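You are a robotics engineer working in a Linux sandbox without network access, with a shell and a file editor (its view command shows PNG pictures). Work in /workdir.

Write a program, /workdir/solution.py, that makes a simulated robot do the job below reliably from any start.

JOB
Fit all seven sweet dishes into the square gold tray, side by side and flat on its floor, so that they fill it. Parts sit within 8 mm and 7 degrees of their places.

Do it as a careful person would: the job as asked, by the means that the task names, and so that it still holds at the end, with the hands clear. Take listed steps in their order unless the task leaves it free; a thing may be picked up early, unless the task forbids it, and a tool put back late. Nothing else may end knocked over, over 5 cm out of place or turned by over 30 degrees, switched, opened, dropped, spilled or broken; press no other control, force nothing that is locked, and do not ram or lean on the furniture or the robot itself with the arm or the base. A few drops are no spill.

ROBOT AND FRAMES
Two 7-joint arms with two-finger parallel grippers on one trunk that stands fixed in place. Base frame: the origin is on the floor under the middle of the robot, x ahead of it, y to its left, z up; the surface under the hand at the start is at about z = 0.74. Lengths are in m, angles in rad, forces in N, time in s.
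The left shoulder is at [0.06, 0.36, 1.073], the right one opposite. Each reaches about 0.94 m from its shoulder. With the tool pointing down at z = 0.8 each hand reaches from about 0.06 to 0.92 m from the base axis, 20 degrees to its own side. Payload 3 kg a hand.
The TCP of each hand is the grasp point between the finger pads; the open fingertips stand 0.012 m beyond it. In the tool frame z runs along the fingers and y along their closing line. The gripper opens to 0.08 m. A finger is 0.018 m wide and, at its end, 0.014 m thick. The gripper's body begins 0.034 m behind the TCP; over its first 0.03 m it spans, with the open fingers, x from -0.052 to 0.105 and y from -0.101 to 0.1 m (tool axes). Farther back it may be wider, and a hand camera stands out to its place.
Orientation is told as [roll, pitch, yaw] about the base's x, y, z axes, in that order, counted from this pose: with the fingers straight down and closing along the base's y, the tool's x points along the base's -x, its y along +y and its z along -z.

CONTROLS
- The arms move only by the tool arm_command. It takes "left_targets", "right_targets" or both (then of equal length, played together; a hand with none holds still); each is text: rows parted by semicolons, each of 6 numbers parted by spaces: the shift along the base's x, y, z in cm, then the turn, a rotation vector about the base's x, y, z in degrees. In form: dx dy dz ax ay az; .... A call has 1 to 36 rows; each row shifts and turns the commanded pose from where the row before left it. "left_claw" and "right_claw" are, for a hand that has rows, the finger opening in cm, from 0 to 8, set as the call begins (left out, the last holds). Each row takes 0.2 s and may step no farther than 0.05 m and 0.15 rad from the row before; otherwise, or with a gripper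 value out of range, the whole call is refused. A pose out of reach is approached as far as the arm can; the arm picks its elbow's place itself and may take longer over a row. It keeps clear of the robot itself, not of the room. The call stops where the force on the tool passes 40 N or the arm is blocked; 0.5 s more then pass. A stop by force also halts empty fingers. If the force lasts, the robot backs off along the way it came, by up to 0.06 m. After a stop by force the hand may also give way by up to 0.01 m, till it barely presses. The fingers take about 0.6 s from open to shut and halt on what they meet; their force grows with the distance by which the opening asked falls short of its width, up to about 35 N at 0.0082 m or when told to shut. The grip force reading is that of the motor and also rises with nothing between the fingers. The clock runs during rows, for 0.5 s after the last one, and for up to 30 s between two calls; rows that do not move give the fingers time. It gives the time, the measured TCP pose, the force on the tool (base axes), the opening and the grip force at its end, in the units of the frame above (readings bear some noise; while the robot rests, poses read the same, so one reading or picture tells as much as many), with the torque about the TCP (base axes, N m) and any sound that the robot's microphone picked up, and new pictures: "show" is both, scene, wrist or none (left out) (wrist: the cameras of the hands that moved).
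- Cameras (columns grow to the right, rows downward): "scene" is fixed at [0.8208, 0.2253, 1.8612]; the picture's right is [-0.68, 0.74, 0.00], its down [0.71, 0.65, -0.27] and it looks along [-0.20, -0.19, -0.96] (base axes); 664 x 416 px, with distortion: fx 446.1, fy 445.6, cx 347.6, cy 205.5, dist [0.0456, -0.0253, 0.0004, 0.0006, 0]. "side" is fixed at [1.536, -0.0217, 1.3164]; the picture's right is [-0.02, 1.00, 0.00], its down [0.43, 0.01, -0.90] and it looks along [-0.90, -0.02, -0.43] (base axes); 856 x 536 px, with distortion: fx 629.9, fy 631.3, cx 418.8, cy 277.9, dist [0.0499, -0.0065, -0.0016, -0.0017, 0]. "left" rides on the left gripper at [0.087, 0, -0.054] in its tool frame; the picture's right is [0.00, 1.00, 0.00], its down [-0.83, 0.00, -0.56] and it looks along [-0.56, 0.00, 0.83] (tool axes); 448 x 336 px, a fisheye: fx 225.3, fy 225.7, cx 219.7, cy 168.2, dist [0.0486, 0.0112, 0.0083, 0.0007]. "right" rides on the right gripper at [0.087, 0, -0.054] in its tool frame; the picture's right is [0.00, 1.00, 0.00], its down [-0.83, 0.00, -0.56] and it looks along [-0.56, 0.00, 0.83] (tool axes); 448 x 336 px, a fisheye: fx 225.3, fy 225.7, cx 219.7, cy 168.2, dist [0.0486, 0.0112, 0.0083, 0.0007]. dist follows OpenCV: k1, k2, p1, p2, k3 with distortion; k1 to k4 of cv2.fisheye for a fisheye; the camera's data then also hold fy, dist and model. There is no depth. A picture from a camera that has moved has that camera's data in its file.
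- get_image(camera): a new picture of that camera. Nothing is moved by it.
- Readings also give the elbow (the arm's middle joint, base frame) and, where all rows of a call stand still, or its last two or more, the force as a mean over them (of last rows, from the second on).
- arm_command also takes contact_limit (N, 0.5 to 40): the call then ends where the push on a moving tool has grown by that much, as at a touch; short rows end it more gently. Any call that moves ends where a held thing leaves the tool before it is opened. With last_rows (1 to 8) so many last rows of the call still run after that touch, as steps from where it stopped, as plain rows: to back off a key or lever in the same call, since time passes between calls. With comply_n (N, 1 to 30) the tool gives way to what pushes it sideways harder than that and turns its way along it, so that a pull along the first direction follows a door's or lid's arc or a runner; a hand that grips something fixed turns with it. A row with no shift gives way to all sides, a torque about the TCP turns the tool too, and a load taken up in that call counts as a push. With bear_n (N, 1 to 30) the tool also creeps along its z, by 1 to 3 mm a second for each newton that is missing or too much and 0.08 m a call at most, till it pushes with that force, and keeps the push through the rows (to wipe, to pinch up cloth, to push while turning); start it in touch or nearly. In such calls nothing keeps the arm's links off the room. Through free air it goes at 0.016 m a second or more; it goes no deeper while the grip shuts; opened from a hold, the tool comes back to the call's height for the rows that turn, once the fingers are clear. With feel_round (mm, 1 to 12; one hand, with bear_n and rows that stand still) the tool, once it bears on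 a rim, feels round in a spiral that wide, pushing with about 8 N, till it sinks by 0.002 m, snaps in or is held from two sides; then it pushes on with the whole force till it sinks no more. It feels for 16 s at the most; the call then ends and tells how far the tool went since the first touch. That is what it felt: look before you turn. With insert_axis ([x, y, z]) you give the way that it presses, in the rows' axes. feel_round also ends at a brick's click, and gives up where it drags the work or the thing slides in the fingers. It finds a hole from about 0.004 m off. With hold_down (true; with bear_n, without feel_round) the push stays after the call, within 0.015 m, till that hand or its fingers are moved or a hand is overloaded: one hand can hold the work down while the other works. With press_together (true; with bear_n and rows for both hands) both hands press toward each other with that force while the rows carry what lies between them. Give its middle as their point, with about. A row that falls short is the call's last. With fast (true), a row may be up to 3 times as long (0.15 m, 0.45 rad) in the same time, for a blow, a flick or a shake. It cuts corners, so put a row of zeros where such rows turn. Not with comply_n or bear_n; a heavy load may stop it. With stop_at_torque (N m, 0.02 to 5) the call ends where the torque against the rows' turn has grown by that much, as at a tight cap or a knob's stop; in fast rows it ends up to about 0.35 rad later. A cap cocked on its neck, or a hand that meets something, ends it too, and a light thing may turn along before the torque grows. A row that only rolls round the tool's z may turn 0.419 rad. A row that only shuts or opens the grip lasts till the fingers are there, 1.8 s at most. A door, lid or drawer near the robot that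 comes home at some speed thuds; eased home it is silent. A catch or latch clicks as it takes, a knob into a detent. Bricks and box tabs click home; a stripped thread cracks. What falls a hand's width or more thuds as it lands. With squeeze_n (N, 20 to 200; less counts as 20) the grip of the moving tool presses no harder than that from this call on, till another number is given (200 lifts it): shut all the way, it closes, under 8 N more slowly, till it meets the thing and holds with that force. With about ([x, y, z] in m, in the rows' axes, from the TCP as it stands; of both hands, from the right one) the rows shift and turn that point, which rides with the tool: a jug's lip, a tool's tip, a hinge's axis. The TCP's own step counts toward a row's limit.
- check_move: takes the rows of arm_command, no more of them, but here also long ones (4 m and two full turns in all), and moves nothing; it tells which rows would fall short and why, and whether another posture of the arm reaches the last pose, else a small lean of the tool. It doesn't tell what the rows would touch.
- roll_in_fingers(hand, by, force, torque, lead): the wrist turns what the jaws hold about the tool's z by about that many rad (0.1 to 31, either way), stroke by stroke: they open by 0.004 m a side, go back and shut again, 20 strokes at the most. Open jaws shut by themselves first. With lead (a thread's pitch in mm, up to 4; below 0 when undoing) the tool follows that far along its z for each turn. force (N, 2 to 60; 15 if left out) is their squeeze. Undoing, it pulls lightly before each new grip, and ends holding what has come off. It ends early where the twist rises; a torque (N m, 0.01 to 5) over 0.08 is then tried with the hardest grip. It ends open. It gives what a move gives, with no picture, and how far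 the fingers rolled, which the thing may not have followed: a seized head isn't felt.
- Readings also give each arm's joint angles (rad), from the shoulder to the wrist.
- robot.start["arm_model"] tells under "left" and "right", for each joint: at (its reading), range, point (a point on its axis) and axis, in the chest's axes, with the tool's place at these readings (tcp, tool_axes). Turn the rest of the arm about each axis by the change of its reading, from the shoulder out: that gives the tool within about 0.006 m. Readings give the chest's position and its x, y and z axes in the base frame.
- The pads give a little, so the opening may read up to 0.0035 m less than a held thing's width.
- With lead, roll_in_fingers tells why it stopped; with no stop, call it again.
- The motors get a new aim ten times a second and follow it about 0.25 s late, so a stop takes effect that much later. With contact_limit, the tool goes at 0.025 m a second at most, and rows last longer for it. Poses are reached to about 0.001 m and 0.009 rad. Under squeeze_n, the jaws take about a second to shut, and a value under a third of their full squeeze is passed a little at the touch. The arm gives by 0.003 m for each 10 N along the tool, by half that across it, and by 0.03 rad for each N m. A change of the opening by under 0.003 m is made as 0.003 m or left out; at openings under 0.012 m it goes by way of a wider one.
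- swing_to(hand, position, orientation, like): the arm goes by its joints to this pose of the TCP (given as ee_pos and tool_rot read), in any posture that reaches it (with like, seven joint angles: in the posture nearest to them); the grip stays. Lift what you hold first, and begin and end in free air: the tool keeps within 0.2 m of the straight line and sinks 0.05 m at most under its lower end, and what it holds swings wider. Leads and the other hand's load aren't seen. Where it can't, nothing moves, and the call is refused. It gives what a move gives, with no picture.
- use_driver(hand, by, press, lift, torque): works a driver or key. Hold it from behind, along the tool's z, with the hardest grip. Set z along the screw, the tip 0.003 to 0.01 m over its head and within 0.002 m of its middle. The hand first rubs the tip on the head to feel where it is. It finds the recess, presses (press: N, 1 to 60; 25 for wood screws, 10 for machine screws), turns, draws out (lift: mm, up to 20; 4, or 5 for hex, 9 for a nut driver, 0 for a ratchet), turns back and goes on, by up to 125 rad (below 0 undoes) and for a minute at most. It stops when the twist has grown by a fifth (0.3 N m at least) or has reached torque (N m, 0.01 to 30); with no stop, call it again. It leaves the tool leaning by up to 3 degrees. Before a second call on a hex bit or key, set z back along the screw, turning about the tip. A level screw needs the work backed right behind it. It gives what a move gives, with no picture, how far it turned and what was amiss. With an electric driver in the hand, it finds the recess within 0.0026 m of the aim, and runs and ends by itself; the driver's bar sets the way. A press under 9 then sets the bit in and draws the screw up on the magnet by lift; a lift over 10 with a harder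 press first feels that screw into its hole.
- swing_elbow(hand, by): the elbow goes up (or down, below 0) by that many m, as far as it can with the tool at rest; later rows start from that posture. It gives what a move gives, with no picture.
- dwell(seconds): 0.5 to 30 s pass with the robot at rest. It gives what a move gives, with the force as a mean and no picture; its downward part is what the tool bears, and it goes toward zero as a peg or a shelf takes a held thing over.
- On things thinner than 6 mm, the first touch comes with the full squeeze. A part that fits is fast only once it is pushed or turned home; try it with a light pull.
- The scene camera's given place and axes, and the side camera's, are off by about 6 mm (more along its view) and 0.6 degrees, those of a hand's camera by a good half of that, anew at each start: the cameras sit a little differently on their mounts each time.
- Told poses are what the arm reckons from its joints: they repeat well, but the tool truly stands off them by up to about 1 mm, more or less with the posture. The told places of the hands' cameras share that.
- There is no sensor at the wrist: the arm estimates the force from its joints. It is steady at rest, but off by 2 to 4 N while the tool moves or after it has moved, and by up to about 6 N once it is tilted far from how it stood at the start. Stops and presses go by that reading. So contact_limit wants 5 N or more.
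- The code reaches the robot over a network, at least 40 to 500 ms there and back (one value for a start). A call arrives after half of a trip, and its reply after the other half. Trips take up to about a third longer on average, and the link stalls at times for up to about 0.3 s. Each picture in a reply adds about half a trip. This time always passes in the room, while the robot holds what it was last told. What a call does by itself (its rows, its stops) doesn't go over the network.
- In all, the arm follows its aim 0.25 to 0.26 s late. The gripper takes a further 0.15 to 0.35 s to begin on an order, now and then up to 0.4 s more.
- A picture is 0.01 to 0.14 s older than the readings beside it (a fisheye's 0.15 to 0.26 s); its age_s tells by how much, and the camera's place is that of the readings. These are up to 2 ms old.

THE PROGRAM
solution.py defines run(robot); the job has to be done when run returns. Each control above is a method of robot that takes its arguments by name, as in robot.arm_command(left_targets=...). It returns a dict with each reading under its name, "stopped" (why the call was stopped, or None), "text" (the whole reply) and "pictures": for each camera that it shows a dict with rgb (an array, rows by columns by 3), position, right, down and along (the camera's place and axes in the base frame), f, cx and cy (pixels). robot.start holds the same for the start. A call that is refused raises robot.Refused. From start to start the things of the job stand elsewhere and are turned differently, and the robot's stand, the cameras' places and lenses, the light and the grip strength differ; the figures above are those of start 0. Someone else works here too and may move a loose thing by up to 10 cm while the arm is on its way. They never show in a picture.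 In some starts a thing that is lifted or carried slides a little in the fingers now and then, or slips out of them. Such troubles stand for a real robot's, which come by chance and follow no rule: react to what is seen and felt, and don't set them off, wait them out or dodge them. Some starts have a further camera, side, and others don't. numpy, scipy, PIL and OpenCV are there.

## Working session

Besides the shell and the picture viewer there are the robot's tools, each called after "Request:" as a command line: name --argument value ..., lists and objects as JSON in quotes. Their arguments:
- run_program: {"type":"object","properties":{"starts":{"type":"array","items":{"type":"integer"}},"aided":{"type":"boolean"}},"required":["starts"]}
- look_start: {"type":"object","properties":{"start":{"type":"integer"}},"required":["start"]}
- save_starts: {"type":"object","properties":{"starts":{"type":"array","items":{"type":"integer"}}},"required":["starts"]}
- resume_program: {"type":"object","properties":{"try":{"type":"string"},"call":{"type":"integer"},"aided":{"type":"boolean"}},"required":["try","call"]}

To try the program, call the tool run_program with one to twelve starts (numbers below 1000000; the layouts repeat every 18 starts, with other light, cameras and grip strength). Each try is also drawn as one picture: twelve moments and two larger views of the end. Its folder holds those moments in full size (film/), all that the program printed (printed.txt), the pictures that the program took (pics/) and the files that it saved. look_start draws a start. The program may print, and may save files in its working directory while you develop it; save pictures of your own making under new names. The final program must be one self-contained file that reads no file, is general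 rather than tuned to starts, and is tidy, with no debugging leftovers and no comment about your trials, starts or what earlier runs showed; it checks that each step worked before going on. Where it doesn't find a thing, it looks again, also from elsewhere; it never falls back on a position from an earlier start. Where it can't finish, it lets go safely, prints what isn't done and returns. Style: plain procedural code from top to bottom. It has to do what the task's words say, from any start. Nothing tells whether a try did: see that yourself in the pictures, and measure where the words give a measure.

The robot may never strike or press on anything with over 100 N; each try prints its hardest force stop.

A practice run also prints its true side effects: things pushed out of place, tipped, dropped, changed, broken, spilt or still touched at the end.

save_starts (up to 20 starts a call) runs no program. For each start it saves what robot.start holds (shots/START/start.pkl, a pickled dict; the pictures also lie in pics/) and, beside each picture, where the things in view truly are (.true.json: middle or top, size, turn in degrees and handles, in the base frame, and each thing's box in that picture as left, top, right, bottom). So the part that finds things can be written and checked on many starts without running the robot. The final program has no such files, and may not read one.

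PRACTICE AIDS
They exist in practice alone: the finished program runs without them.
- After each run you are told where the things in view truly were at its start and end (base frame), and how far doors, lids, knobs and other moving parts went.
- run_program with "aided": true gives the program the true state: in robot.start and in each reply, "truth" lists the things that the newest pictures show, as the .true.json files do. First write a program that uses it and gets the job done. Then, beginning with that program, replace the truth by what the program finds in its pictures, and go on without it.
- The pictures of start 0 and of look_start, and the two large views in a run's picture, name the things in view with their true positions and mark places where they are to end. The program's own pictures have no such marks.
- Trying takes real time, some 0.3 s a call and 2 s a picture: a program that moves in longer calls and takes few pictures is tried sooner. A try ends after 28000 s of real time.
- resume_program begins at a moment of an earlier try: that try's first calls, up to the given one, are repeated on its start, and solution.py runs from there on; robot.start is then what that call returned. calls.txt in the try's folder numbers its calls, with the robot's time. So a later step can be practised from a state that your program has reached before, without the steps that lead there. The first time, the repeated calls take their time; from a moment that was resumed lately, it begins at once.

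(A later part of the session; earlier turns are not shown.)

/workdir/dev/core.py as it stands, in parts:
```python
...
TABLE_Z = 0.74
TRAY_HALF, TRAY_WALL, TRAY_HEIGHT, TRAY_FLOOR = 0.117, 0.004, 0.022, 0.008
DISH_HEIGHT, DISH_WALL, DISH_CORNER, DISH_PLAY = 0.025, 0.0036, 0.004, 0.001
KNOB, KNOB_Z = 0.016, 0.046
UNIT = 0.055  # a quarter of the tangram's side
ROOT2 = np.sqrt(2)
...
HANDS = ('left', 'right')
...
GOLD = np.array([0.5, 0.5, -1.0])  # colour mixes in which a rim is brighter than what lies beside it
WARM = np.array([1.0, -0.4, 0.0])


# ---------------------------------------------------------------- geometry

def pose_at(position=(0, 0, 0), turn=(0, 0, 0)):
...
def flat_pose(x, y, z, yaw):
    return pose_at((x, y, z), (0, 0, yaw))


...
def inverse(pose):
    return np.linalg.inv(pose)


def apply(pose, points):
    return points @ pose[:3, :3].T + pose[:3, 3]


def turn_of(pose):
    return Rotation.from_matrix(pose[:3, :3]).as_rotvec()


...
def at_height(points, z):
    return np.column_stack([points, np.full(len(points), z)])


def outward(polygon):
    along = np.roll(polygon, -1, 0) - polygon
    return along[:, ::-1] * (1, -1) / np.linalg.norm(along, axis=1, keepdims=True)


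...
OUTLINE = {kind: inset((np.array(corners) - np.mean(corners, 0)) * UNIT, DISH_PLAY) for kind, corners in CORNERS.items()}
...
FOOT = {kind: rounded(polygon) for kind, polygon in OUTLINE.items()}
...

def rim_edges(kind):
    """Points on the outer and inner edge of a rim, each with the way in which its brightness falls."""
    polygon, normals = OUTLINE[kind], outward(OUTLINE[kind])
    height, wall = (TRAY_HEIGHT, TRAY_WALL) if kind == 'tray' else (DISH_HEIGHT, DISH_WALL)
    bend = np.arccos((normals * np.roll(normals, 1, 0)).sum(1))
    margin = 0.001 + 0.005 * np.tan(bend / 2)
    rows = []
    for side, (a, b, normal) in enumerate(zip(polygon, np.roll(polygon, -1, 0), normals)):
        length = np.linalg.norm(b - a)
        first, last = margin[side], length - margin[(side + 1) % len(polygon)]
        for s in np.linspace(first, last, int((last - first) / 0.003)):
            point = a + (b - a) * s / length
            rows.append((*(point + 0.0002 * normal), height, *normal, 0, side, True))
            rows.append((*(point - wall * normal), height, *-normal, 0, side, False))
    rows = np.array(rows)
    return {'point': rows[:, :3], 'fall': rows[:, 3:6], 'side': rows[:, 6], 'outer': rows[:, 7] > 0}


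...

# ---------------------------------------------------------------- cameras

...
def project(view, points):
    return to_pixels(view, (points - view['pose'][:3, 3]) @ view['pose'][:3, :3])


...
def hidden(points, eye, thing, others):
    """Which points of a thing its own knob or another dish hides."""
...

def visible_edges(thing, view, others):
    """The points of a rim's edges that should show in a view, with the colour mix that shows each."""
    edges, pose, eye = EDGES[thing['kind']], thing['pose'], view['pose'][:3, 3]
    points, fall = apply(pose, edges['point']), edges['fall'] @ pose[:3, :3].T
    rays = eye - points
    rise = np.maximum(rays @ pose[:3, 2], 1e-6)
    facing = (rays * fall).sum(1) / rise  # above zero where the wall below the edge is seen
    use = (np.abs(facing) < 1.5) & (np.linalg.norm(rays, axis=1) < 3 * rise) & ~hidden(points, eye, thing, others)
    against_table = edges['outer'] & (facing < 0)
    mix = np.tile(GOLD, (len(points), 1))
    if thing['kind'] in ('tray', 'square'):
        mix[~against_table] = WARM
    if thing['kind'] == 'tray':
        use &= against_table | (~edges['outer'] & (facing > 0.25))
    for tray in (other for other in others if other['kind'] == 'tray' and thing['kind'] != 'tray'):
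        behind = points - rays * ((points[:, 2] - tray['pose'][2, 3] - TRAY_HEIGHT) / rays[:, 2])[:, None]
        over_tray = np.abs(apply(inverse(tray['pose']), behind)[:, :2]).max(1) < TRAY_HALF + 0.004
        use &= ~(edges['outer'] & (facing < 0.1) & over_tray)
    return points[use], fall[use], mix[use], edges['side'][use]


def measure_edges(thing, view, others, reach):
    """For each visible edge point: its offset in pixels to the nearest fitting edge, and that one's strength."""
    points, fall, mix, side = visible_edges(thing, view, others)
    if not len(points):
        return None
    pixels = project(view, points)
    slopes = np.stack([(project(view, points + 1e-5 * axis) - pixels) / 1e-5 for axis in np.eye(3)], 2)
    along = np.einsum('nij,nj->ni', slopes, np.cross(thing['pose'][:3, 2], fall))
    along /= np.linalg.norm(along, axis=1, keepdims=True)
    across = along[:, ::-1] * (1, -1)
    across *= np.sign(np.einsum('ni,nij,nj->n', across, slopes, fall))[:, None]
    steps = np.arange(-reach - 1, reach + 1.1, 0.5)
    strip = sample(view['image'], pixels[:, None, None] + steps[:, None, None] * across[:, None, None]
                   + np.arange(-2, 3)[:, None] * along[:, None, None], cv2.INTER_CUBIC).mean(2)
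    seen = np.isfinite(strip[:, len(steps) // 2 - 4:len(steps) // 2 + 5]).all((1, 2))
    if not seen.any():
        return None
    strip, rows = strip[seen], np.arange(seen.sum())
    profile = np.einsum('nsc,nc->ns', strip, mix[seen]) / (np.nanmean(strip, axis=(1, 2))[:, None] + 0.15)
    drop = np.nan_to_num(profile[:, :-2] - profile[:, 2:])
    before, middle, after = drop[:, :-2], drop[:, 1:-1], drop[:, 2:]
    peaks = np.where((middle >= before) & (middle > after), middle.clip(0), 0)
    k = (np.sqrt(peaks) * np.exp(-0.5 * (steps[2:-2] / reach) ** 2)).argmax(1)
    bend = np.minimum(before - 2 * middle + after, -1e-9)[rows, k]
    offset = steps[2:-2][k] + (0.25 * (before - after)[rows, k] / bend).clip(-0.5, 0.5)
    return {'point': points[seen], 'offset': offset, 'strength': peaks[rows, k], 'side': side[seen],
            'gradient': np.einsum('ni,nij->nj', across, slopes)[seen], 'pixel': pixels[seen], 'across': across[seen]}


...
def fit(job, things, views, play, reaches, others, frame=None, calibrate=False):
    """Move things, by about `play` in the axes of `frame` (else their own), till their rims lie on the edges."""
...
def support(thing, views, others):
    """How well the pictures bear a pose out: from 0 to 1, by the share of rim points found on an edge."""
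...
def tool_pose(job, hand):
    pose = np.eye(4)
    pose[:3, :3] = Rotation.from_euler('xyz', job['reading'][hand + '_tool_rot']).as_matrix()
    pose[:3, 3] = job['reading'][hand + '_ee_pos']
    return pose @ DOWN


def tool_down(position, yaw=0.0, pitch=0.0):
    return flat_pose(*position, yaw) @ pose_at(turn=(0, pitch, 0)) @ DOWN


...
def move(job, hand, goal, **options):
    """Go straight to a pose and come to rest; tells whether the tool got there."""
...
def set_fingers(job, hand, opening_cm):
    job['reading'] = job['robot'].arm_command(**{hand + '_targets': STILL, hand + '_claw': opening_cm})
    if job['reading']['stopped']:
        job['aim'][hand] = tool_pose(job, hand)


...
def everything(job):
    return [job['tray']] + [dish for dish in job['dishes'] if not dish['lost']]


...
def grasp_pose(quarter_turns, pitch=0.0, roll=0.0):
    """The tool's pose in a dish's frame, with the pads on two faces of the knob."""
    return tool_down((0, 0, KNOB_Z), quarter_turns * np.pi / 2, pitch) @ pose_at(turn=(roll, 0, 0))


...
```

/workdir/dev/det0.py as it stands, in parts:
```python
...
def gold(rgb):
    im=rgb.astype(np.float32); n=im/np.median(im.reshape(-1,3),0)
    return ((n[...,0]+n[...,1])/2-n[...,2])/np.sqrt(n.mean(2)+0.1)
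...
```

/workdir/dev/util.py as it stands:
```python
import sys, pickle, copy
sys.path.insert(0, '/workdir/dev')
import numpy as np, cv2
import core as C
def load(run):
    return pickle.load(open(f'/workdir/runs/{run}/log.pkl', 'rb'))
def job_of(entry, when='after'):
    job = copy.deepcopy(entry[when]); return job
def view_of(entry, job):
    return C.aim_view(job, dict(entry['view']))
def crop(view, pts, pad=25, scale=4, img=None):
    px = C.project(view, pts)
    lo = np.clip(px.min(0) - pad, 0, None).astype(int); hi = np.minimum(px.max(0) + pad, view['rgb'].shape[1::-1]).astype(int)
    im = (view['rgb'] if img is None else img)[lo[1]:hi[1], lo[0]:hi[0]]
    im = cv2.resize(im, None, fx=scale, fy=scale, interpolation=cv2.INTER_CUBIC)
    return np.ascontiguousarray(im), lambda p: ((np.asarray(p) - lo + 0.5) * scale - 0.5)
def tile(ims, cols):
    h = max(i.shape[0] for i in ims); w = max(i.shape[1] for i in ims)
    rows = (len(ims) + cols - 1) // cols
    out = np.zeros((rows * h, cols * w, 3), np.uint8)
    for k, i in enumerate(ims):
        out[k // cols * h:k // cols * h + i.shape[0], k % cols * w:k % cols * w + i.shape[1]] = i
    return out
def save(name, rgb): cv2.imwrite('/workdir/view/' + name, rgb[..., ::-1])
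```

View /workdir/view/sq.png

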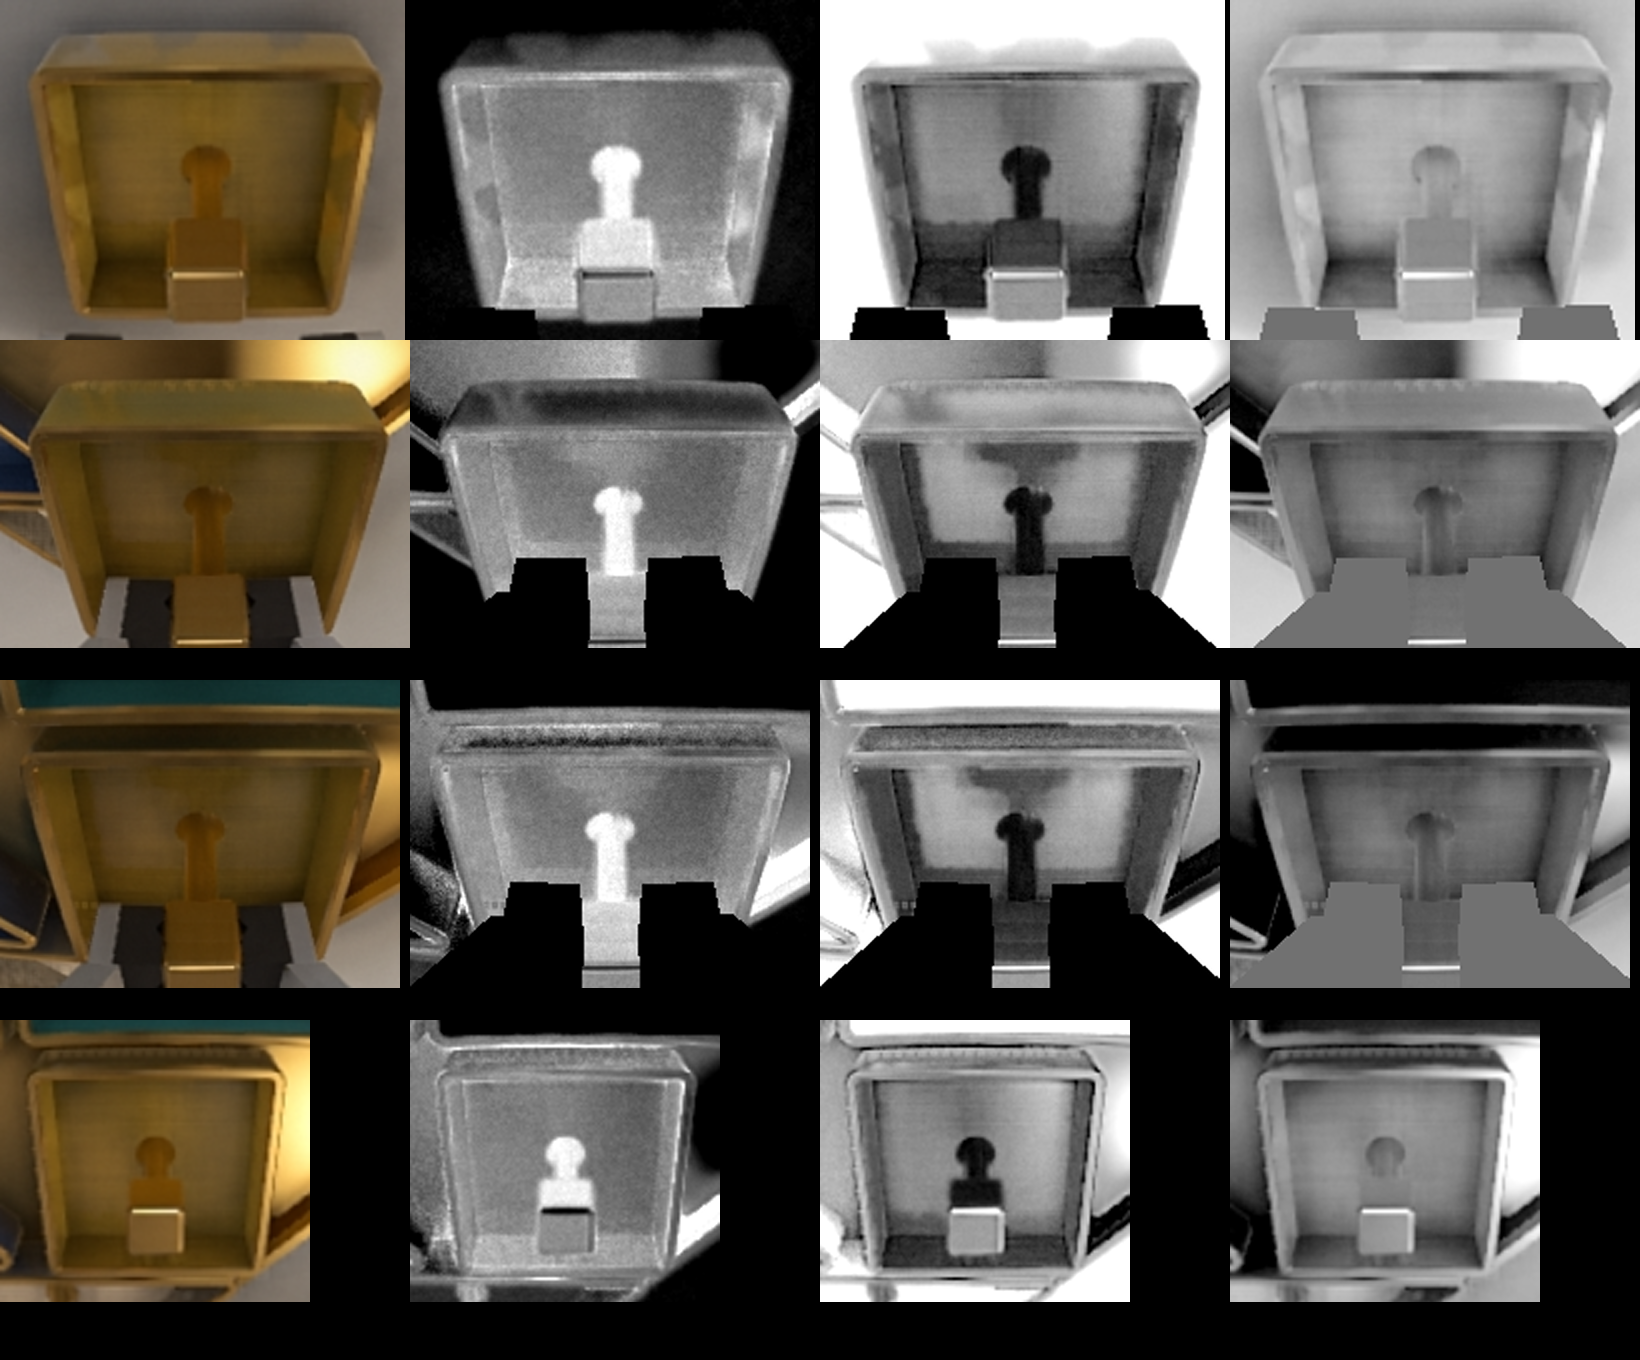

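```bash
cd /workdir && cat > /tmp/a.py <<'EOF'
import sys; sys.path.insert(0,'/workdir/dev')
from util import *
L = load('004_start0')
ims=[]
def grey(x, lo, hi): return np.repeat((np.clip((np.nan_to_num(x)-lo)/(hi-lo),0,1)*255).astype(np.uint8)[...,None],3,2)
a=np.linspace(0,2*np.pi,40)
def circ(r,z): return np.column_stack([r*np.cos(a), r*np.sin(a), np.full(40,z)])
for i,k in ((15,0),(16,0),(52,5),(53,5),(30,3),(31,3),(25,2),(26,2)):
    job = job_of(L[i], 'before'); v = view_of(L[i], job)
    d = L[i]['after']['dishes'][k]
    if i in (15,52,30,25):
        d = dict(job['dishes'][k]); C.fit(job,[d],[v],C.SLIDING,C.WIDE,[])
    else:
        d = dict(d); d['pose'] = L[i]['after']['dishes'][k]['pose']
    pts = C.apply(d['pose'], np.vstack([circ(0.009,0.003), circ(0.011,0.054)]))
    im, f = crop(v, pts, 6, 6 if i in (15,52,30,25) else 4.5)
    im = np.clip(im.astype(float)*1.6,0,255).astype(np.uint8)
    for r,z,c in ((0.007,0.005,(255,0,0)),(0.0035,0.02,(0,255,255))):
        for p in f(C.project(v, C.apply(d['pose'], circ(r,z)))): cv2.circle(im, tuple(np.round(p).astype(int)), 1, c, -1)
    for z in (0.038,0.054):
        for p in f(C.project(v, C.apply(d['pose'], C.at_height(C.SQUARE*0.008,z)))): cv2.circle(im, tuple(np.round(p).astype(int)), 2, (255,0,255), -1)
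    ims.append(im)
save('sq.png', tile(ims, 4))
EOF
python3 /tmp/a.py
```

```text
(no output)
```

View /workdir/view/sq.png

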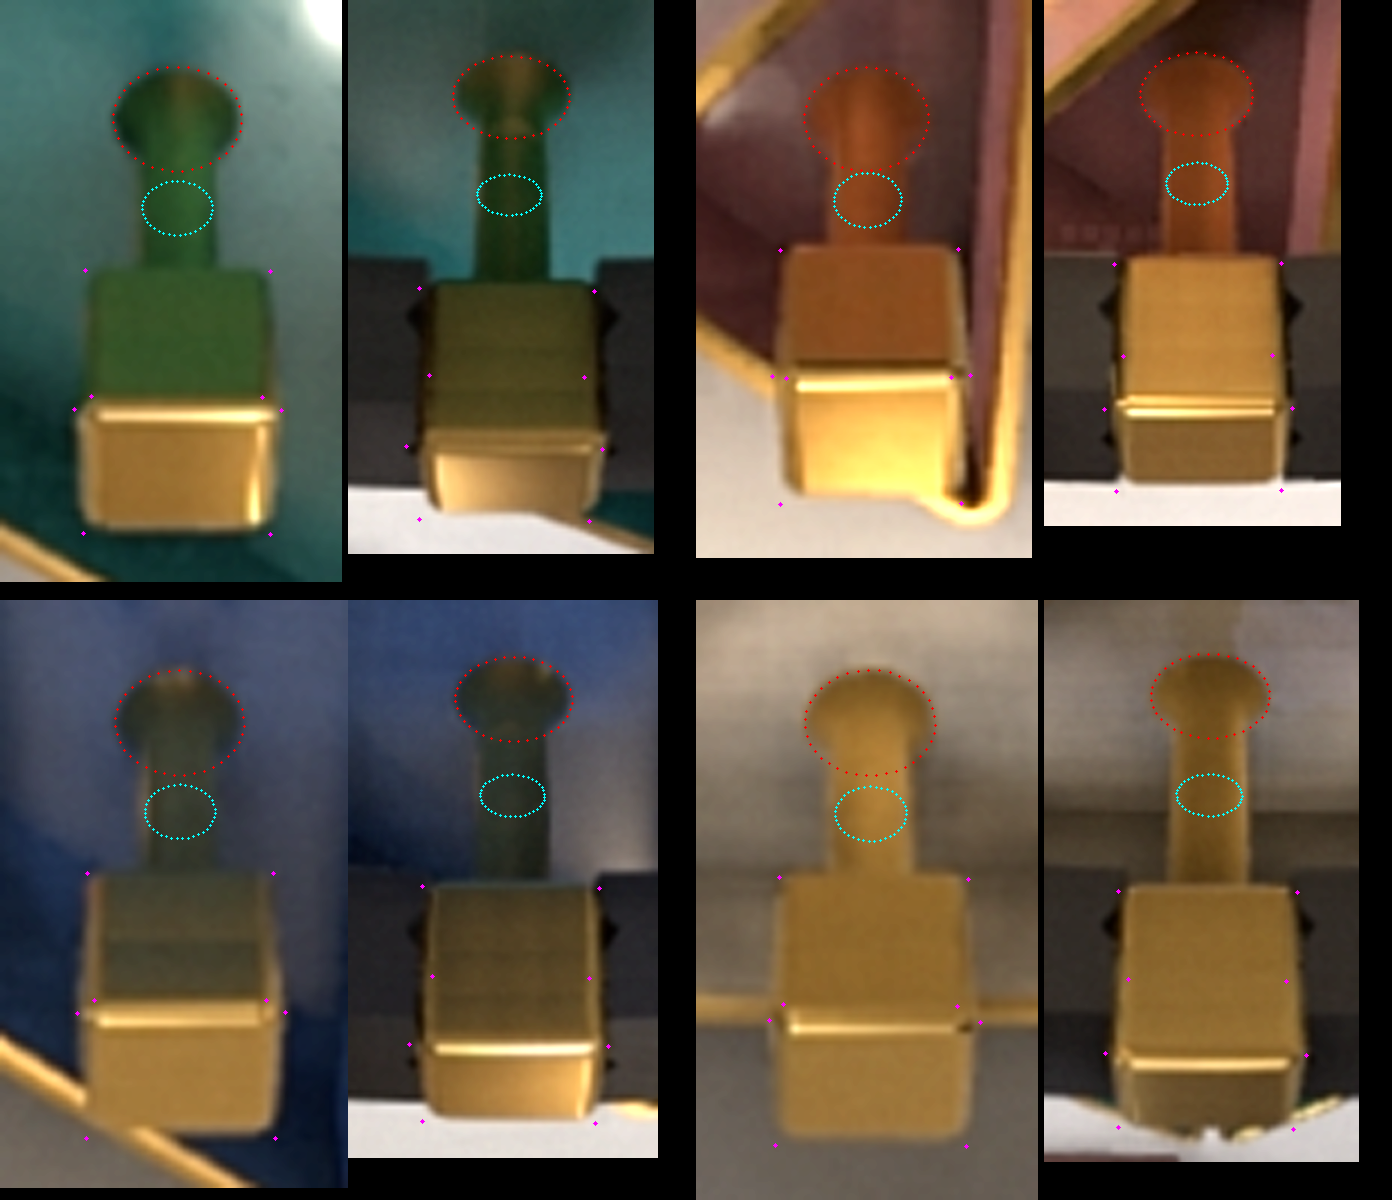

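```bash
cd /workdir && cat > dev/exp1.py <<'EOF'


def run(robot):
    r = robot.start
    def show(tag, r): print('%-22s' % tag, r['t'], r['left_ee_pos'], r['left_tool_rot'], r['left_wrist_force'], r.get('stopped'), '\n      ', [l for l in r.get('text', '').split('\n') if not l.startswith(('left_', 'right_', 't:', 'chest'))])
    show('start', r)
    r = robot.arm_command(left_targets=';'.join(['4 0 0 0 0 0'] * 12 + ['0 0 0 0 0 0'] * 2)); show('out 48', r)
    r = robot.arm_command(left_targets=';'.join(['-4 0 0 0 0 0'] * 5 + ['0 0 0 0 0 0'] * 2)); show('back 20', r)
    r = robot.arm_command(left_targets=';'.join(['-4 0 0 0 0 0'] * 2 + ['0 0 0 0 0 0'] * 2)); show('back 8', r)
    r = robot.arm_command(left_targets=';'.join(['0 0 0 0 0 20'] * 12 + ['0 0 0 0 0 0'] * 2)); show('spin 240', r)
    r = robot.arm_command(left_targets=';'.join(['0 0 0 0 0 -20'] * 6 + ['0 0 0 0 0 0'] * 2)); show('back 120', r)
    job = {'robot': robot, 'reading': r, 'table': TABLE_Z, 'dishes': [], 'tray': None}
    job['aim'] = {hand: tool_pose(job, hand) for hand in HANDS}
    set_fingers(job, 'left', 0)
    move(job, 'left', tool_down((0.65, 0.03, 0.9))); show('over tray', job['reading'])
    move(job, 'left', tool_down((0.65, 0.03, 0.79))); show('lower', job['reading'])
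    for limit in (5, 6, 8):
        r = robot.arm_command(left_targets=';'.join(['0 0 -1 0 0 0'] * 4 + ['0 0 0 0 0 0'] * 2), contact_limit=limit); show('touch %d' % limit, r)
        r = robot.dwell(seconds=1); show('dwell', r)
        r = robot.arm_command(left_targets=';'.join(['0 0 1 0 0 0'] * 3 + ['0 0 0 0 0 0'] * 2)); show('up 3', r)
    r = robot.arm_command(left_targets=';'.join(['0 0 4 0 0 0'] * 3 + ['0 0 0 0 0 0'] * 2)); show('up', r)
    print(r.keys())
EOF
cat dev/core.py dev/exp1.py > solution.py
```

```text
(no output)
```

Request:
run_program --starts '[0]' --aided true

```text
start 0: the program ran to its end; ended at 43 s after 18 calls; force stops 1, the hardest at 40 N; side effects: none; picture: runs/007_start0/film.png
truly, at the start (base frame, m): gold sweet tray middle [0.653, 0.024, 0.751], turned -90.0 degrees; large teal dish middle [0.667, 0.222, 0.767], turned 2.0 degrees; large teal dish middle [0.64, -0.223, 0.767], turned 173.0 degrees; cream dish middle [0.571, -0.433, 0.767], turned -20.0 degrees; slanted blue dish middle [0.762, -0.448, 0.767], turned 92.0 degrees; small pink dish middle [0.829, 0.23, 0.767], turned 71.0 degrees; square yellow dish middle [0.692, 0.431, 0.767], turned -62.0 degrees; small pink dish middle [0.483, 0.235, 0.767], turned -177.0 degrees
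truly, at the end (base frame, m): gold sweet tray middle [0.653, 0.024, 0.751], turned -90.0 degrees; large teal dish middle [0.667, 0.222, 0.767], turned 2.0 degrees; large teal dish middle [0.64, -0.223, 0.767], turned 173.0 degrees; cream dish middle [0.571, -0.433, 0.767], turned -20.0 degrees; slanted blue dish middle [0.762, -0.448, 0.767], turned 92.0 degrees; small pink dish middle [0.829, 0.23, 0.767], turned 71.0 degrees; square yellow dish middle [0.692, 0.431, 0.767], turned -62.0 degrees; small pink dish middle [0.483, 0.235, 0.767], turned -177.0 degrees
ts allow a turn about the tool's z of: [4.538, -2.094]"]
touch 6                31.0 [0.6497, 0.0299, 0.7603] [0.0, 0.0, 0.004] [1.0, 2.4, -2.2] stopped in row 4 (left hand): the force on the tool passed its limit at 40 N (the readings are from after the stop); the commanded pose is now the measured one 
       ["left joints allow a turn about the tool's z of: [3.491, -2.094]", 'stops so far: 1, the hardest at 40 N', 'stopped in row 4 (left hand): the force on the tool passed its limit at 40 N (the readings are from after the stop); the commanded pose is now the measured one']
dwell                  32.9 [0.6496, 0.0299, 0.7604] [0.0, 0.0, 0.004] [1.0, 2.4, -2.1] None 
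       ['stops so far: 1, the hardest at 40 N']
up 3                   34.9 [0.6496, 0.0299, 0.7903] [0.0, 0.0, 0.004] [0.7, 2.7, -4.4] None 
       ["left joints allow a turn about the tool's z of: [4.538, -2.094]", 'stops so far: 1, the hardest at 40 N']
touch 8                37.4 [0.6494, 0.0301, 0.7602] [0.0, 0.0, 0.004] [-1.5, 2.3, -1.8] stopped in row 4 (left hand): the force on the tool changed by as much as was asked; the commanded pose now lies on the row's line, as far along as the tool got 
       ["left joints allow a turn about the tool's z of: [3.491, -2.094]", 'stops so far: 1, the hardest at 40 N', "stopped in row 4 (left hand): the force on the tool changed by as much as was asked; the commanded pose now lies on the row's line, as far along as the tool got"]
dwell                  39.3 [0.6494, 0.0301, 0.7602] [0.0, 0.0, 0.004] [-1.5, 2.3, -1.7] None 
       ['stops so far: 1, the hardest at 40 N']
up 3                   41.2 [0.6494, 0.0301, 0.7893] [0.0, 0.0, 0.004] [0.6, 2.1, -3.5] None 
       ["left joints allow a turn about the tool's z of: [4.538, -2.094]", 'stops so far: 1, the hardest at 40 N']
up                     43.1 [0.6501, 0.0304, 0.9099] [0.0, 0.0, 0.004] [1.0, 0.3, -2.7] None 
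       ["left joints allow a turn about the tool's z of: [3.665, -2.094]", 'stops so far: 1, the hardest at 40 N']
dict_keys(['stopped', 'text', 't', 'left_ee_pos', 'left_tool_rot', 'left_wrist_force', 'left_mean force', 'left_torque', 'left_width', 'left_grasp_force', 'left_joint angles', 'left_elbow', 'right_ee_pos', 'right_tool_rot', 'right_wrist_force', 'right_mean force', 'right_torque', 'right_width', 'right_grasp_force', 'right_joint angles', 'right_elbow', "left joints allow a turn about the tool's z of", 'chest position', 'chest axes', 'stops so far', 'truth', 'pictures'])
```

```bash
cd /workdir && cut -c1-420 runs/007_start0/printed.txt
```

```text
start                  0.0 [0.499, 0.1814, 0.9977] [0.0, 0.002, 0.001] [0.0, 0.0, 0.0] None 
       []
out 48                 2.9 [0.8342, 0.1814, 0.9975] [0.0, 0.0, 0.001] [-2.0, 1.0, -1.9] None 
       ['left hand out of reach, approached as far as the arm can: row 9 (row 9: the arm is stretched; short by 0.025 m and 0.0 rad)', "left joints allow a turn about the tool's z of: [3.84, -1.92]"]
back 20                5.6 [0.634, 0.1814, 0.9973] [0.0, 0.002, 0.001] [1.2, 1.8, -2.9] None 
       ["left joints allow a turn about the tool's z of: [4.014, -1.745]"]
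back 8                 7.3 [0.5542, 0.1818, 0.9975] [0.0, 0.0, 0.001] [-0.5, 1.4, -1.9] None 
       ["left joints allow a turn about the tool's z of: [3.84, -1.571]"]
spin 240               13.4 [0.5543, 0.1827, 0.9978] [0.002, -0.002, 2.576] [0.5, 1.7, -1.6] None 
       ['left hand out of reach, approached as far as the arm can: row 8 (row 8: joint 2, 7 at its end (1 is at the shoulder); short by 0.001 m and 0.209 rad)', "left joints allow a turn about the tool's z of: [5.76, 0.0]"]
back 120               15.9 [0.5542, 0.1832, 0.9975] [-0.002, 0.0, 0.485] [-0.5, 2.0, -1.7] None 
       ["left joints allow a turn about the tool's z of: [5.061, -2.094]"]
over tray              20.3 [0.6497, 0.0293, 0.9008] [0.0, 0.0, 0.004] [0.3, 1.5, -1.6] None 
       ["left joints allow a turn about the tool's z of: [4.014, -2.094]"]
lower                  22.2 [0.6496, 0.0303, 0.7902] [0.0, 0.0, 0.004] [0.5, 2.1, -0.7] None 
       ["left joints allow a turn about the tool's z of: [3.491, -2.094]"]
touch 5                24.8 [0.6498, 0.0293, 0.7602] [0.0, 0.0, 0.004] [-1.4, 2.0, -1.8] stopped in row 4 (left hand): the force on the tool changed by as much as was asked; the commanded pose now lies on the row's line, as far along as the tool got 
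       ["left joints allow a turn about the tool's z of: [3.491, -2.094]", "stopped in row 4 (left hand): the force on the tool changed by as much as was asked; the commanded pose now lies on the row's line, as far along as the tool got"]
dwell                  26.7 [0.6506, 0.0299, 0.7602] [0.0, 0.0, 0.004] [-1.4, 1.0, -1.7] None 
       []
up 3                   28.6 [0.6497, 0.0299, 0.7899] [0.0, 0.0, 0.004] [0.3, 2.9, -2.9] None 
       ["left joints allow a turn about the tool's z of: [4.538, -2.094]"]
touch 6                31.0 [0.6497, 0.0299, 0.7603] [0.0, 0.0, 0.004] [1.0, 2.4, -2.2] stopped in row 4 (left hand): the force on the tool passed its limit at 40 N (the readings are from after the stop); the commanded pose is now the measured one 
       ["left joints allow a turn about the tool's z of: [3.491, -2.094]", 'stops so far: 1, the hardest at 40 N', 'stopped in row 4 (left hand): the force on the tool passed its limit at 40 N (the readings are from after the stop); the commanded pose is now the measured one']
dwell                  32.9 [0.6496, 0.0299, 0.7604] [0.0, 0.0, 0.004] [1.0, 2.4, -2.1] None 
       ['stops so far: 1, the hardest at 40 N']
up 3                   34.9 [0.6496, 0.0299, 0.7903] [0.0, 0.0, 0.004] [0.7, 2.7, -4.4] None 
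       ["left joints allow a turn about the tool's z of: [4.538, -2.094]", 'stops so far: 1, the hardest at 40 N']
touch 8                37.4 [0.6494, 0.0301, 0.7602] [0.0, 0.0, 0.004] [-1.5, 2.3, -1.8] stopped in row 4 (left hand): the force on the tool changed by as much as was asked; the commanded pose now lies on the row's line, as far along as the tool got 
       ["left joints allow a turn about the tool's z of: [3.491, -2.094]", 'stops so far: 1, the hardest at 40 N', "stopped in row 4 (left hand): the force on the tool changed by as much as was asked; the commanded pose now lies on the row's line, as far along as the tool got"]
dwell                  39.3 [0.6494, 0.0301, 0.7602] [0.0, 0.0, 0.004] [-1.5, 2.3, -1.7] None 
       ['stops so far: 1, the hardest at 40 N']
up 3                   41.2 [0.6494, 0.0301, 0.7893] [0.0, 0.0, 0.004] [0.6, 2.1, -3.5] None 
       ["left joints allow a turn about the tool's z of: [4.538, -2.094]", 'stops so far: 1, the hardest at 40 N']
up                     43.1 [0.6501, 0.0304, 0.9099] [0.0, 0.0, 0.004] [1.0, 0.3, -2.7] None 
       ["left joints allow a turn about the tool's z of: [3.665, -2.094]", 'stops so far: 1, the hardest at 40 N']
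dict_keys(['stopped', 'text', 't', 'left_ee_pos', 'left_tool_rot', 'left_wrist_force', 'left_mean force', 'left_torque', 'left_width', 'left_grasp_force', 'left_joint angles', 'left_elbow', 'right_ee_pos', 'right_tool_rot', 'right_wrist_force', 'right_mean force', 'right_torque', 'right_width', 'right_grasp_force', 'right_joint angles', 'right_elbow', "left joints allow a turn about the tool's z of", 'chest position'
```

```bash
cd /workdir && cp dev/core.py dev/core_v1.py && python3 - <<'EOF'
import re
s = open('dev/core.py').read()
old = s[s.index('def rim_edges(kind):'):s.index('# ---------------------------------------------------------------- cameras')]
new = '''OUTER, INNER, BASE, STEM = range(4)  # a rim's two edges, the lower edge of its wall, the round foot of the knob's stem


def edge_model(kind):
    """Points on a thing's edges, each with the level direction that leads away from the gold."""
    polygon, normals = OUTLINE[kind], outward(OUTLINE[kind])
    height, wall = (TRAY_HEIGHT, TRAY_WALL) if kind == 'tray' else (DISH_HEIGHT, DISH_WALL)
    bend = np.arccos((normals * np.roll(normals, 1, 0)).sum(1))
    margin = 0.001 + 0.005 * np.tan(bend / 2)
    rows = []
    for side, (a, b, normal) in enumerate(zip(polygon, np.roll(polygon, -1, 0), normals)):
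        length = np.linalg.norm(b - a)
        first, last = margin[side], length - margin[(side + 1) % len(polygon)]
        for s in np.linspace(first, last, int((last - first) / 0.003)):
            point = a + (b - a) * s / length
            rows.append((*(point + 0.0002 * normal), height, *normal, 0, side, OUTER))
            rows.append((*(point - wall * normal), height, *-normal, 0, side, INNER))
            if kind in ALL_GOLD:
                rows.append((*point, 0.0005, *normal, 0, side, BASE))
    if kind == 'square':
        for angle in np.linspace(0, 2 * np.pi, 36, endpoint=False):
            normal = np.array([np.cos(angle), np.sin(angle)])
            rows.append((*(STEM_RADIUS * normal), STEM_Z, *normal, 0, len(polygon), STEM))
    rows = np.array(rows)
    return {'point': rows[:, :3], 'fall': rows[:, 3:6], 'side': rows[:, 6], 'role': rows[:, 7]}


EDGES = {kind: edge_model(kind) for kind in OUTLINE}


'''
s = s.replace(old, new)
s = s.replace("KNOB, KNOB_Z = 0.016, 0.046\n", "KNOB, KNOB_Z, STEM_RADIUS, STEM_Z = 0.016, 0.046, 0.007, 0.005\n")
s = s.replace("WARM = np.array([1.0, -0.4, 0.0])\n", """WARM = np.array([1.0, -0.4, 0.0])
RED = np.array([1.0, -1.3, 0.0])
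ANY_CHANGE = np.array([(0.25, 0.25, 0.0), RED, (-0.3, -0.3, 1.0)]).T
ALL_GOLD = ('tray', 'square')  # things whose body has about the colour of their rim
""")
old = s[s.index('def visible_edges('):s.index('def measure_edges(')]
new = '''def visible_edges(thing, view, others):
    """The points of a thing's edges that should show in a view, with the colour mix that shows each."""
    edges, pose, eye = EDGES[thing['kind']], thing['pose'], view['pose'][:3, 3]
    points, fall, role = apply(pose, edges['point']), edges['fall'] @ pose[:3, :3].T, edges['role']
    rays = eye - points
    rise = np.maximum(rays @ pose[:3, 2], 1e-6)
    facing = (rays * fall).sum(1) / rise  # above zero where the wall below the edge is seen
    slant = np.linalg.norm(rays, axis=1) / rise
    use = (np.abs(facing) < 1.5) & (slant < np.where(role == STEM, 1.6, 3)) & ((role != BASE) | (facing > 0.15))
    use &= ~hidden(points, eye, thing, others)
    silhouette = (role == BASE) | ((role == OUTER) & (facing < 0))
    over_tray = np.zeros(len(points), bool)
    for tray in (other for other in others if other['kind'] == 'tray' and thing['kind'] != 'tray'):
        behind = points - rays * ((points[:, 2] - tray['pose'][2, 3] - TRAY_HEIGHT) / rays[:, 2]).clip(0)[:, None]
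        over_tray = np.abs(apply(inverse(tray['pose']), behind)[:, :2]).max(1) < TRAY_HALF + 0.004
    mix = np.tile(GOLD, (len(points), 1))
    if thing['kind'] == 'square':
        mix[(role != OUTER) | ~silhouette | over_tray] = 0
        mix[role == STEM] = RED
    elif thing['kind'] == 'tray':
        mix[role == INNER] = WARM
        use &= silhouette | ((role == INNER) & (facing > 0.25))
    else:
        use &= ~((role == OUTER) & (facing < 0.1) & over_tray)
    return points[use], fall[use], mix[use], edges['side'][use], role[use], facing[use]


'''
s = s.replace(old, new)
s = s.replace("points, fall, mix, side = visible_edges(thing, view, others)", "points, fall, mix, side, role, facing = visible_edges(thing, view, others)")
s = s.replace('''    profile = np.einsum('nsc,nc->ns', strip, mix[seen]) / (np.nanmean(strip, axis=(1, 2))[:, None] + 0.15)
    drop = np.nan_to_num(profile[:, :-2] - profile[:, 2:])
''', '''    change = np.nan_to_num(strip[:, :-2] - strip[:, 2:]) / (np.nanmean(strip, axis=(1, 2), keepdims=True) + 0.15)
    drop = np.where(mix[seen].any(1)[:, None], np.einsum('nsc,nc->ns', change, mix[seen]),
                    np.linalg.norm(change @ ANY_CHANGE, axis=2))
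''')
s = s.replace("'pixel': pixels[seen], 'across': across[seen]}", "'pixel': pixels[seen], 'across': across[seen], 'role': role[seen], 'facing': facing[seen], 'any': ~mix[seen].any(1)}")
open('dev/core.py','w').write(s)
EOF
cat >> dev/util.py <<'EOF'
def overlay(thing, view, others, scale=3, reach=3, gain=1.4):
    pts = C.apply(thing['pose'], np.vstack([C.at_height(C.FOOT[thing['kind']], z) for z in (0, 0.025)]))
    im, f = crop(view, pts, 10, scale)
    im = np.clip(im * gain, 0, 255).astype(np.uint8)
    e = C.measure_edges(thing, view, others, reach)
    if e is not None:
        for p, a, o, s in zip(e['pixel'], e['across'], e['offset'], e['strength']):
            q = f(p + a * o); p = f(p)
            col = (255, 0, 0) if s < 0.015 else ((0, 255, 0) if abs(o) < 1.3 else (255, 0, 255))
            cv2.line(im, tuple(np.round(p).astype(int)), tuple(np.round(q).astype(int)), col, 1)
            cv2.circle(im, tuple(np.round(q).astype(int)), 1, col, -1)
    return im
EOF
cat > /tmp/a.py <<'EOF'
import sys; sys.path.insert(0,'/workdir/dev')
from util import *
L = load('004_start0')
ims=[]
for i in (35, 44, 47, 48, 49, 50, 51, 53, 54, 56, 62, 63):
    job = job_of(L[i], 'before'); v = view_of(L[i], job)
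    sq = [d for d in job['dishes'] if d['kind']=='square'][0]; sq['lost']=False
    if i in (48,49,50):
        sq['pose'] = v['tool'] @ C.inverse(C.grasp_pose(3)); p0=sq['pose']
        C.fit(job,[sq],[v],C.IN_FINGERS,C.WIDE,C.everything(job),v['tool']); e = C.inverse(v['tool'])@sq['pose']@C.inverse(p0)@v['tool']
    else:
        if i>50: sq['pose']=C.flat_pose(0.7111,0.0231,0.7478,np.radians(45.3))
        if i in (53,54):
            job['dishes'][5]['pose']=L[i]['after']['dishes'][5]['pose']
        p0=sq['pose']; C.fit(job,[sq],[v],C.SLIDING,C.WIDE,C.everything(job)); e=sq['pose']-p0; e[:3,:3]=(C.inverse(p0)@sq['pose'])[:3,:3]
    ed=C.measure_edges(sq,v,C.everything(job),3)
    print(i,'sup %.2f'%C.support(sq,[v],C.everything(job)), np.round(e[:3,3]*1000,1), np.round(np.degrees(C.turn_of(e)),1), ed and [(r,int(n),int(m.sum()),round(float(np.median(ed['offset'][m])),2),round(float(np.median(ed['strength'][m])),3)) for r in range(4) for n in (0,1) for m in [(ed['role']==r)&((ed['facing']>0)==n)] if m.sum()])
    ims.append(overlay(sq,v,C.everything(job),2 if i in (48,49,50) else 2.6)[:400,:420])
save('sq.png', tile(ims, 4))
EOF
python3 /tmp/a.py
```

```text
35 sup 0.65 [ 0.5  0.2 -0. ] [-0.   0.   0.3] [(0, 0, 44, -0.64, 0.156), (0, 1, 21, -0.37, 0.15), (1, 0, 21, -0.52, 0.127), (1, 1, 44, -0.73, 0.1), (2, 1, 21, -1.78, 0.084), (3, 0, 8, -0.56, 0.08), (3, 1, 17, 0.05, 0.089)]
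44 sup 0.63 [ 0.4 -0.7 -0. ] [-0.   0.  -0.2] [(0, 0, 42, -0.22, 0.161), (0, 1, 21, 0.02, 0.113), (1, 0, 21, -0.28, 0.083), (1, 1, 42, -0.82, 0.126), (2, 1, 21, -1.98, 0.105), (3, 0, 8, -0.49, 0.099), (3, 1, 17, -0.02, 0.103)]
47 sup 0.61 [ 0.6 -0.6 -0. ] [ 0.  -0.  -0.3] [(0, 0, 44, -0.28, 0.162), (0, 1, 21, -1.37, 0.16), (1, 0, 21, -1.67, 0.117), (1, 1, 44, -1.44, 0.122), (2, 1, 21, -1.11, 0.091), (3, 0, 8, -0.56, 0.091), (3, 1, 17, 0.33, 0.101)]
48 sup 0.80 [-1.2  0.2  2.4] [-0.3  0.3 -0. ] [(0, 0, 30, 0.13, 0.131), (0, 1, 21, 0.05, 0.111), (1, 0, 21, -1.95, 0.067), (1, 1, 28, 0.22, 0.07), (2, 1, 21, -0.24, 0.143), (3, 0, 8, -1.24, 0.063), (3, 1, 17, 0.65, 0.078)]
49 sup 0.78 [-1.5  0.   2.1] [-0.1  0.3  0.1] [(0, 0, 30, 0.18, 0.153), (0, 1, 21, 0.05, 0.13), (1, 0, 21, -1.94, 0.064), (1, 1, 27, 0.18, 0.07), (2, 1, 21, -0.34, 0.218), (3, 0, 8, -0.89, 0.067), (3, 1, 17, 0.89, 0.082)]
50 sup 0.92 [0.6 0.1 1.5] [ 0.1 -0.1  0.1] [(0, 0, 30, 0.12, 0.263), (0, 1, 21, 0.11, 0.187), (1, 0, 21, 0.42, 0.062), (1, 1, 28, 0.26, 0.069), (3, 0, 8, -0.66, 0.077), (3, 1, 17, -0.39, 0.081)]
51 sup 0.71 [-0.9  0.5 -0. ] [ 0.   0.  -0.6] [(0, 0, 42, -0.3, 0.176), (0, 1, 21, -1.21, 0.165), (1, 0, 21, -0.89, 0.123), (1, 1, 63, -0.43, 0.14), (3, 0, 8, -0.53, 0.083), (3, 1, 17, -0.23, 0.097)]
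53 sup 0.59 [-1.8  0.4  0. ] [ 0.   0.  -0.1] [(0, 0, 61, -0.2, 0.241), (0, 1, 18, 1.58, 0.172), (1, 0, 19, -0.35, 0.119), (1, 1, 62, -1.28, 0.351), (3, 1, 15, -0.2, 0.083)]
54 sup 0.61 [-1.8  0.4  0. ] [ 0.  -0.  -0.2] [(0, 0, 60, -0.2, 0.267), (0, 1, 6, -0.04, 0.196), (1, 0, 18, -0.12, 0.132), (1, 1, 61, -1.88, 0.279), (3, 0, 3, -0.22, 0.185), (3, 1, 16, 0.0, 0.077)]
56 sup 0.65 [-1.4  0.7  0. ] [ 0.   0.  -0.6] [(0, 0, 61, -0.32, 0.197), (0, 1, 18, 0.33, 0.171), (1, 0, 20, -0.61, 0.146), (1, 1, 62, -1.33, 0.373), (3, 1, 13, -0.36, 0.085)]
62 sup 0.99 [-1.2 -0.1 -0. ] [-0.   0.  -0.4] [(0, 0, 42, -0.39, 0.294), (0, 1, 21, -0.32, 0.27), (1, 0, 21, -0.79, 0.154), (1, 1, 63, -0.76, 0.172), (3, 0, 8, -0.48, 0.098), (3, 1, 17, -0.09, 0.097)]
63 sup 0.89 [-0.6  0.1  0. ] [-0.   0.  -0.3] [(0, 0, 21, -0.21, 0.439), (0, 1, 42, -0.45, 0.388), (1, 0, 42, -0.56, 0.277), (1, 1, 42, -0.24, 0.489), (2, 1, 21, 1.22, 0.237), (3, 0, 1, -0.7, 0.104), (3, 1, 17, -0.12, 0.113)]
```

View /workdir/view/sq.png

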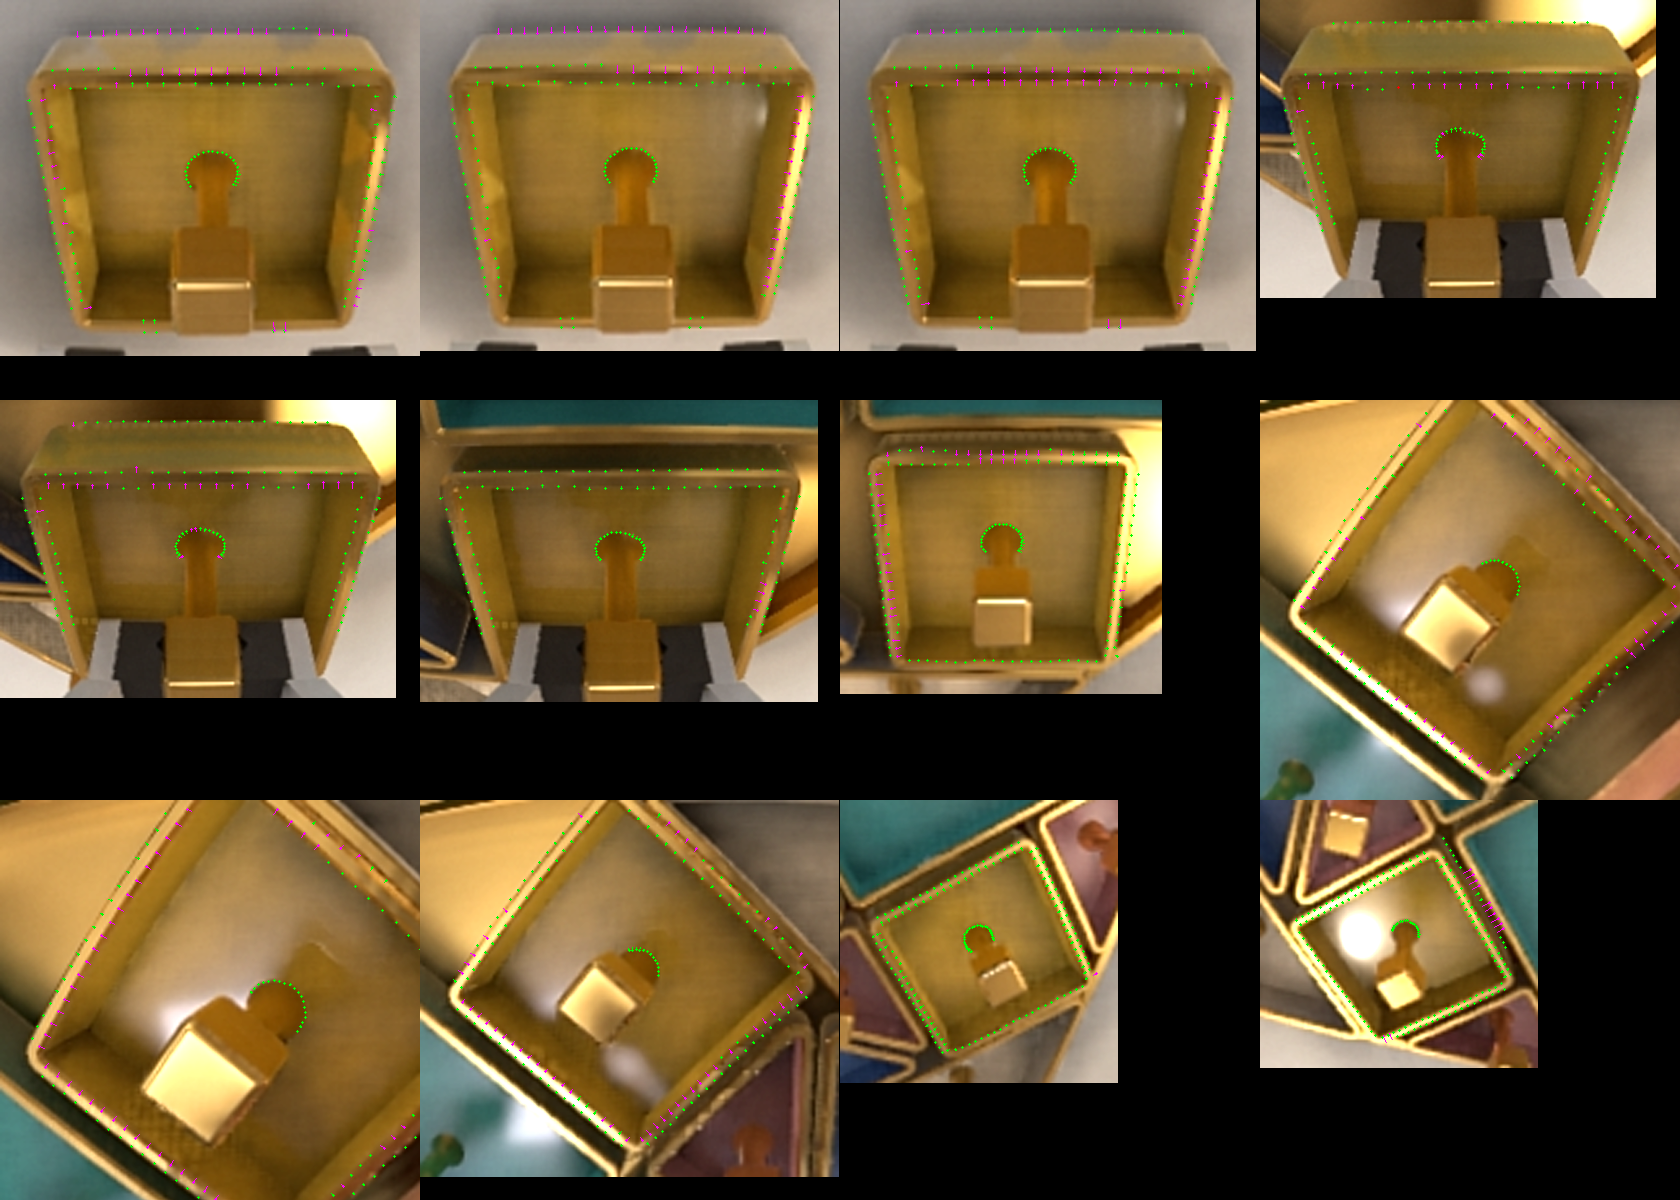

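```bash
cd /workdir && cat > /tmp/a.py <<'EOF'
import sys; sys.path.insert(0,'/workdir/dev')
from util import *
L = load('004_start0')
rows=[]
def grey(x, lo, hi): return np.repeat((np.clip((np.nan_to_num(x)-lo)/(hi-lo),0,1)*255).astype(np.uint8)[...,None],3,2)
ims=[]
for i in (35, 44, 48, 50, 51, 53, 56, 62):
    job = job_of(L[i], 'before'); v = view_of(L[i], job)
    sq = [d for d in job['dishes'] if d['kind']=='square'][0]
    if i in (48,49,50): sq['pose'] = v['tool'] @ C.inverse(C.grasp_pose(3))
    if i>50: sq['pose']=C.flat_pose(0.7100,0.0234,0.7478,np.radians(45.0))
    pts = C.apply(sq['pose'], np.vstack([C.at_height(C.FOOT['square'], z) for z in (0, 0.025)]))
    im = cv2.GaussianBlur(v['image'],(0,0),0.7); R,G,B = im[...,0],im[...,1],im[...,2]
    s = 1.8 if i in (48,50,53) else 2.4
    # hue: where green lies between blue and red
    for img in (grey((R-G)/(R-B+0.02), 0.15, 0.5), grey((R-1.3*G+0.3*B)/(R+G+0.05), -0.06, 0.08)):
        ims.append(crop(v, pts, 10, s, img)[0][:380,:400])
save('sq.png', tile(ims, 4))
EOF
python3 /tmp/a.py
```

```text
(no output)
```

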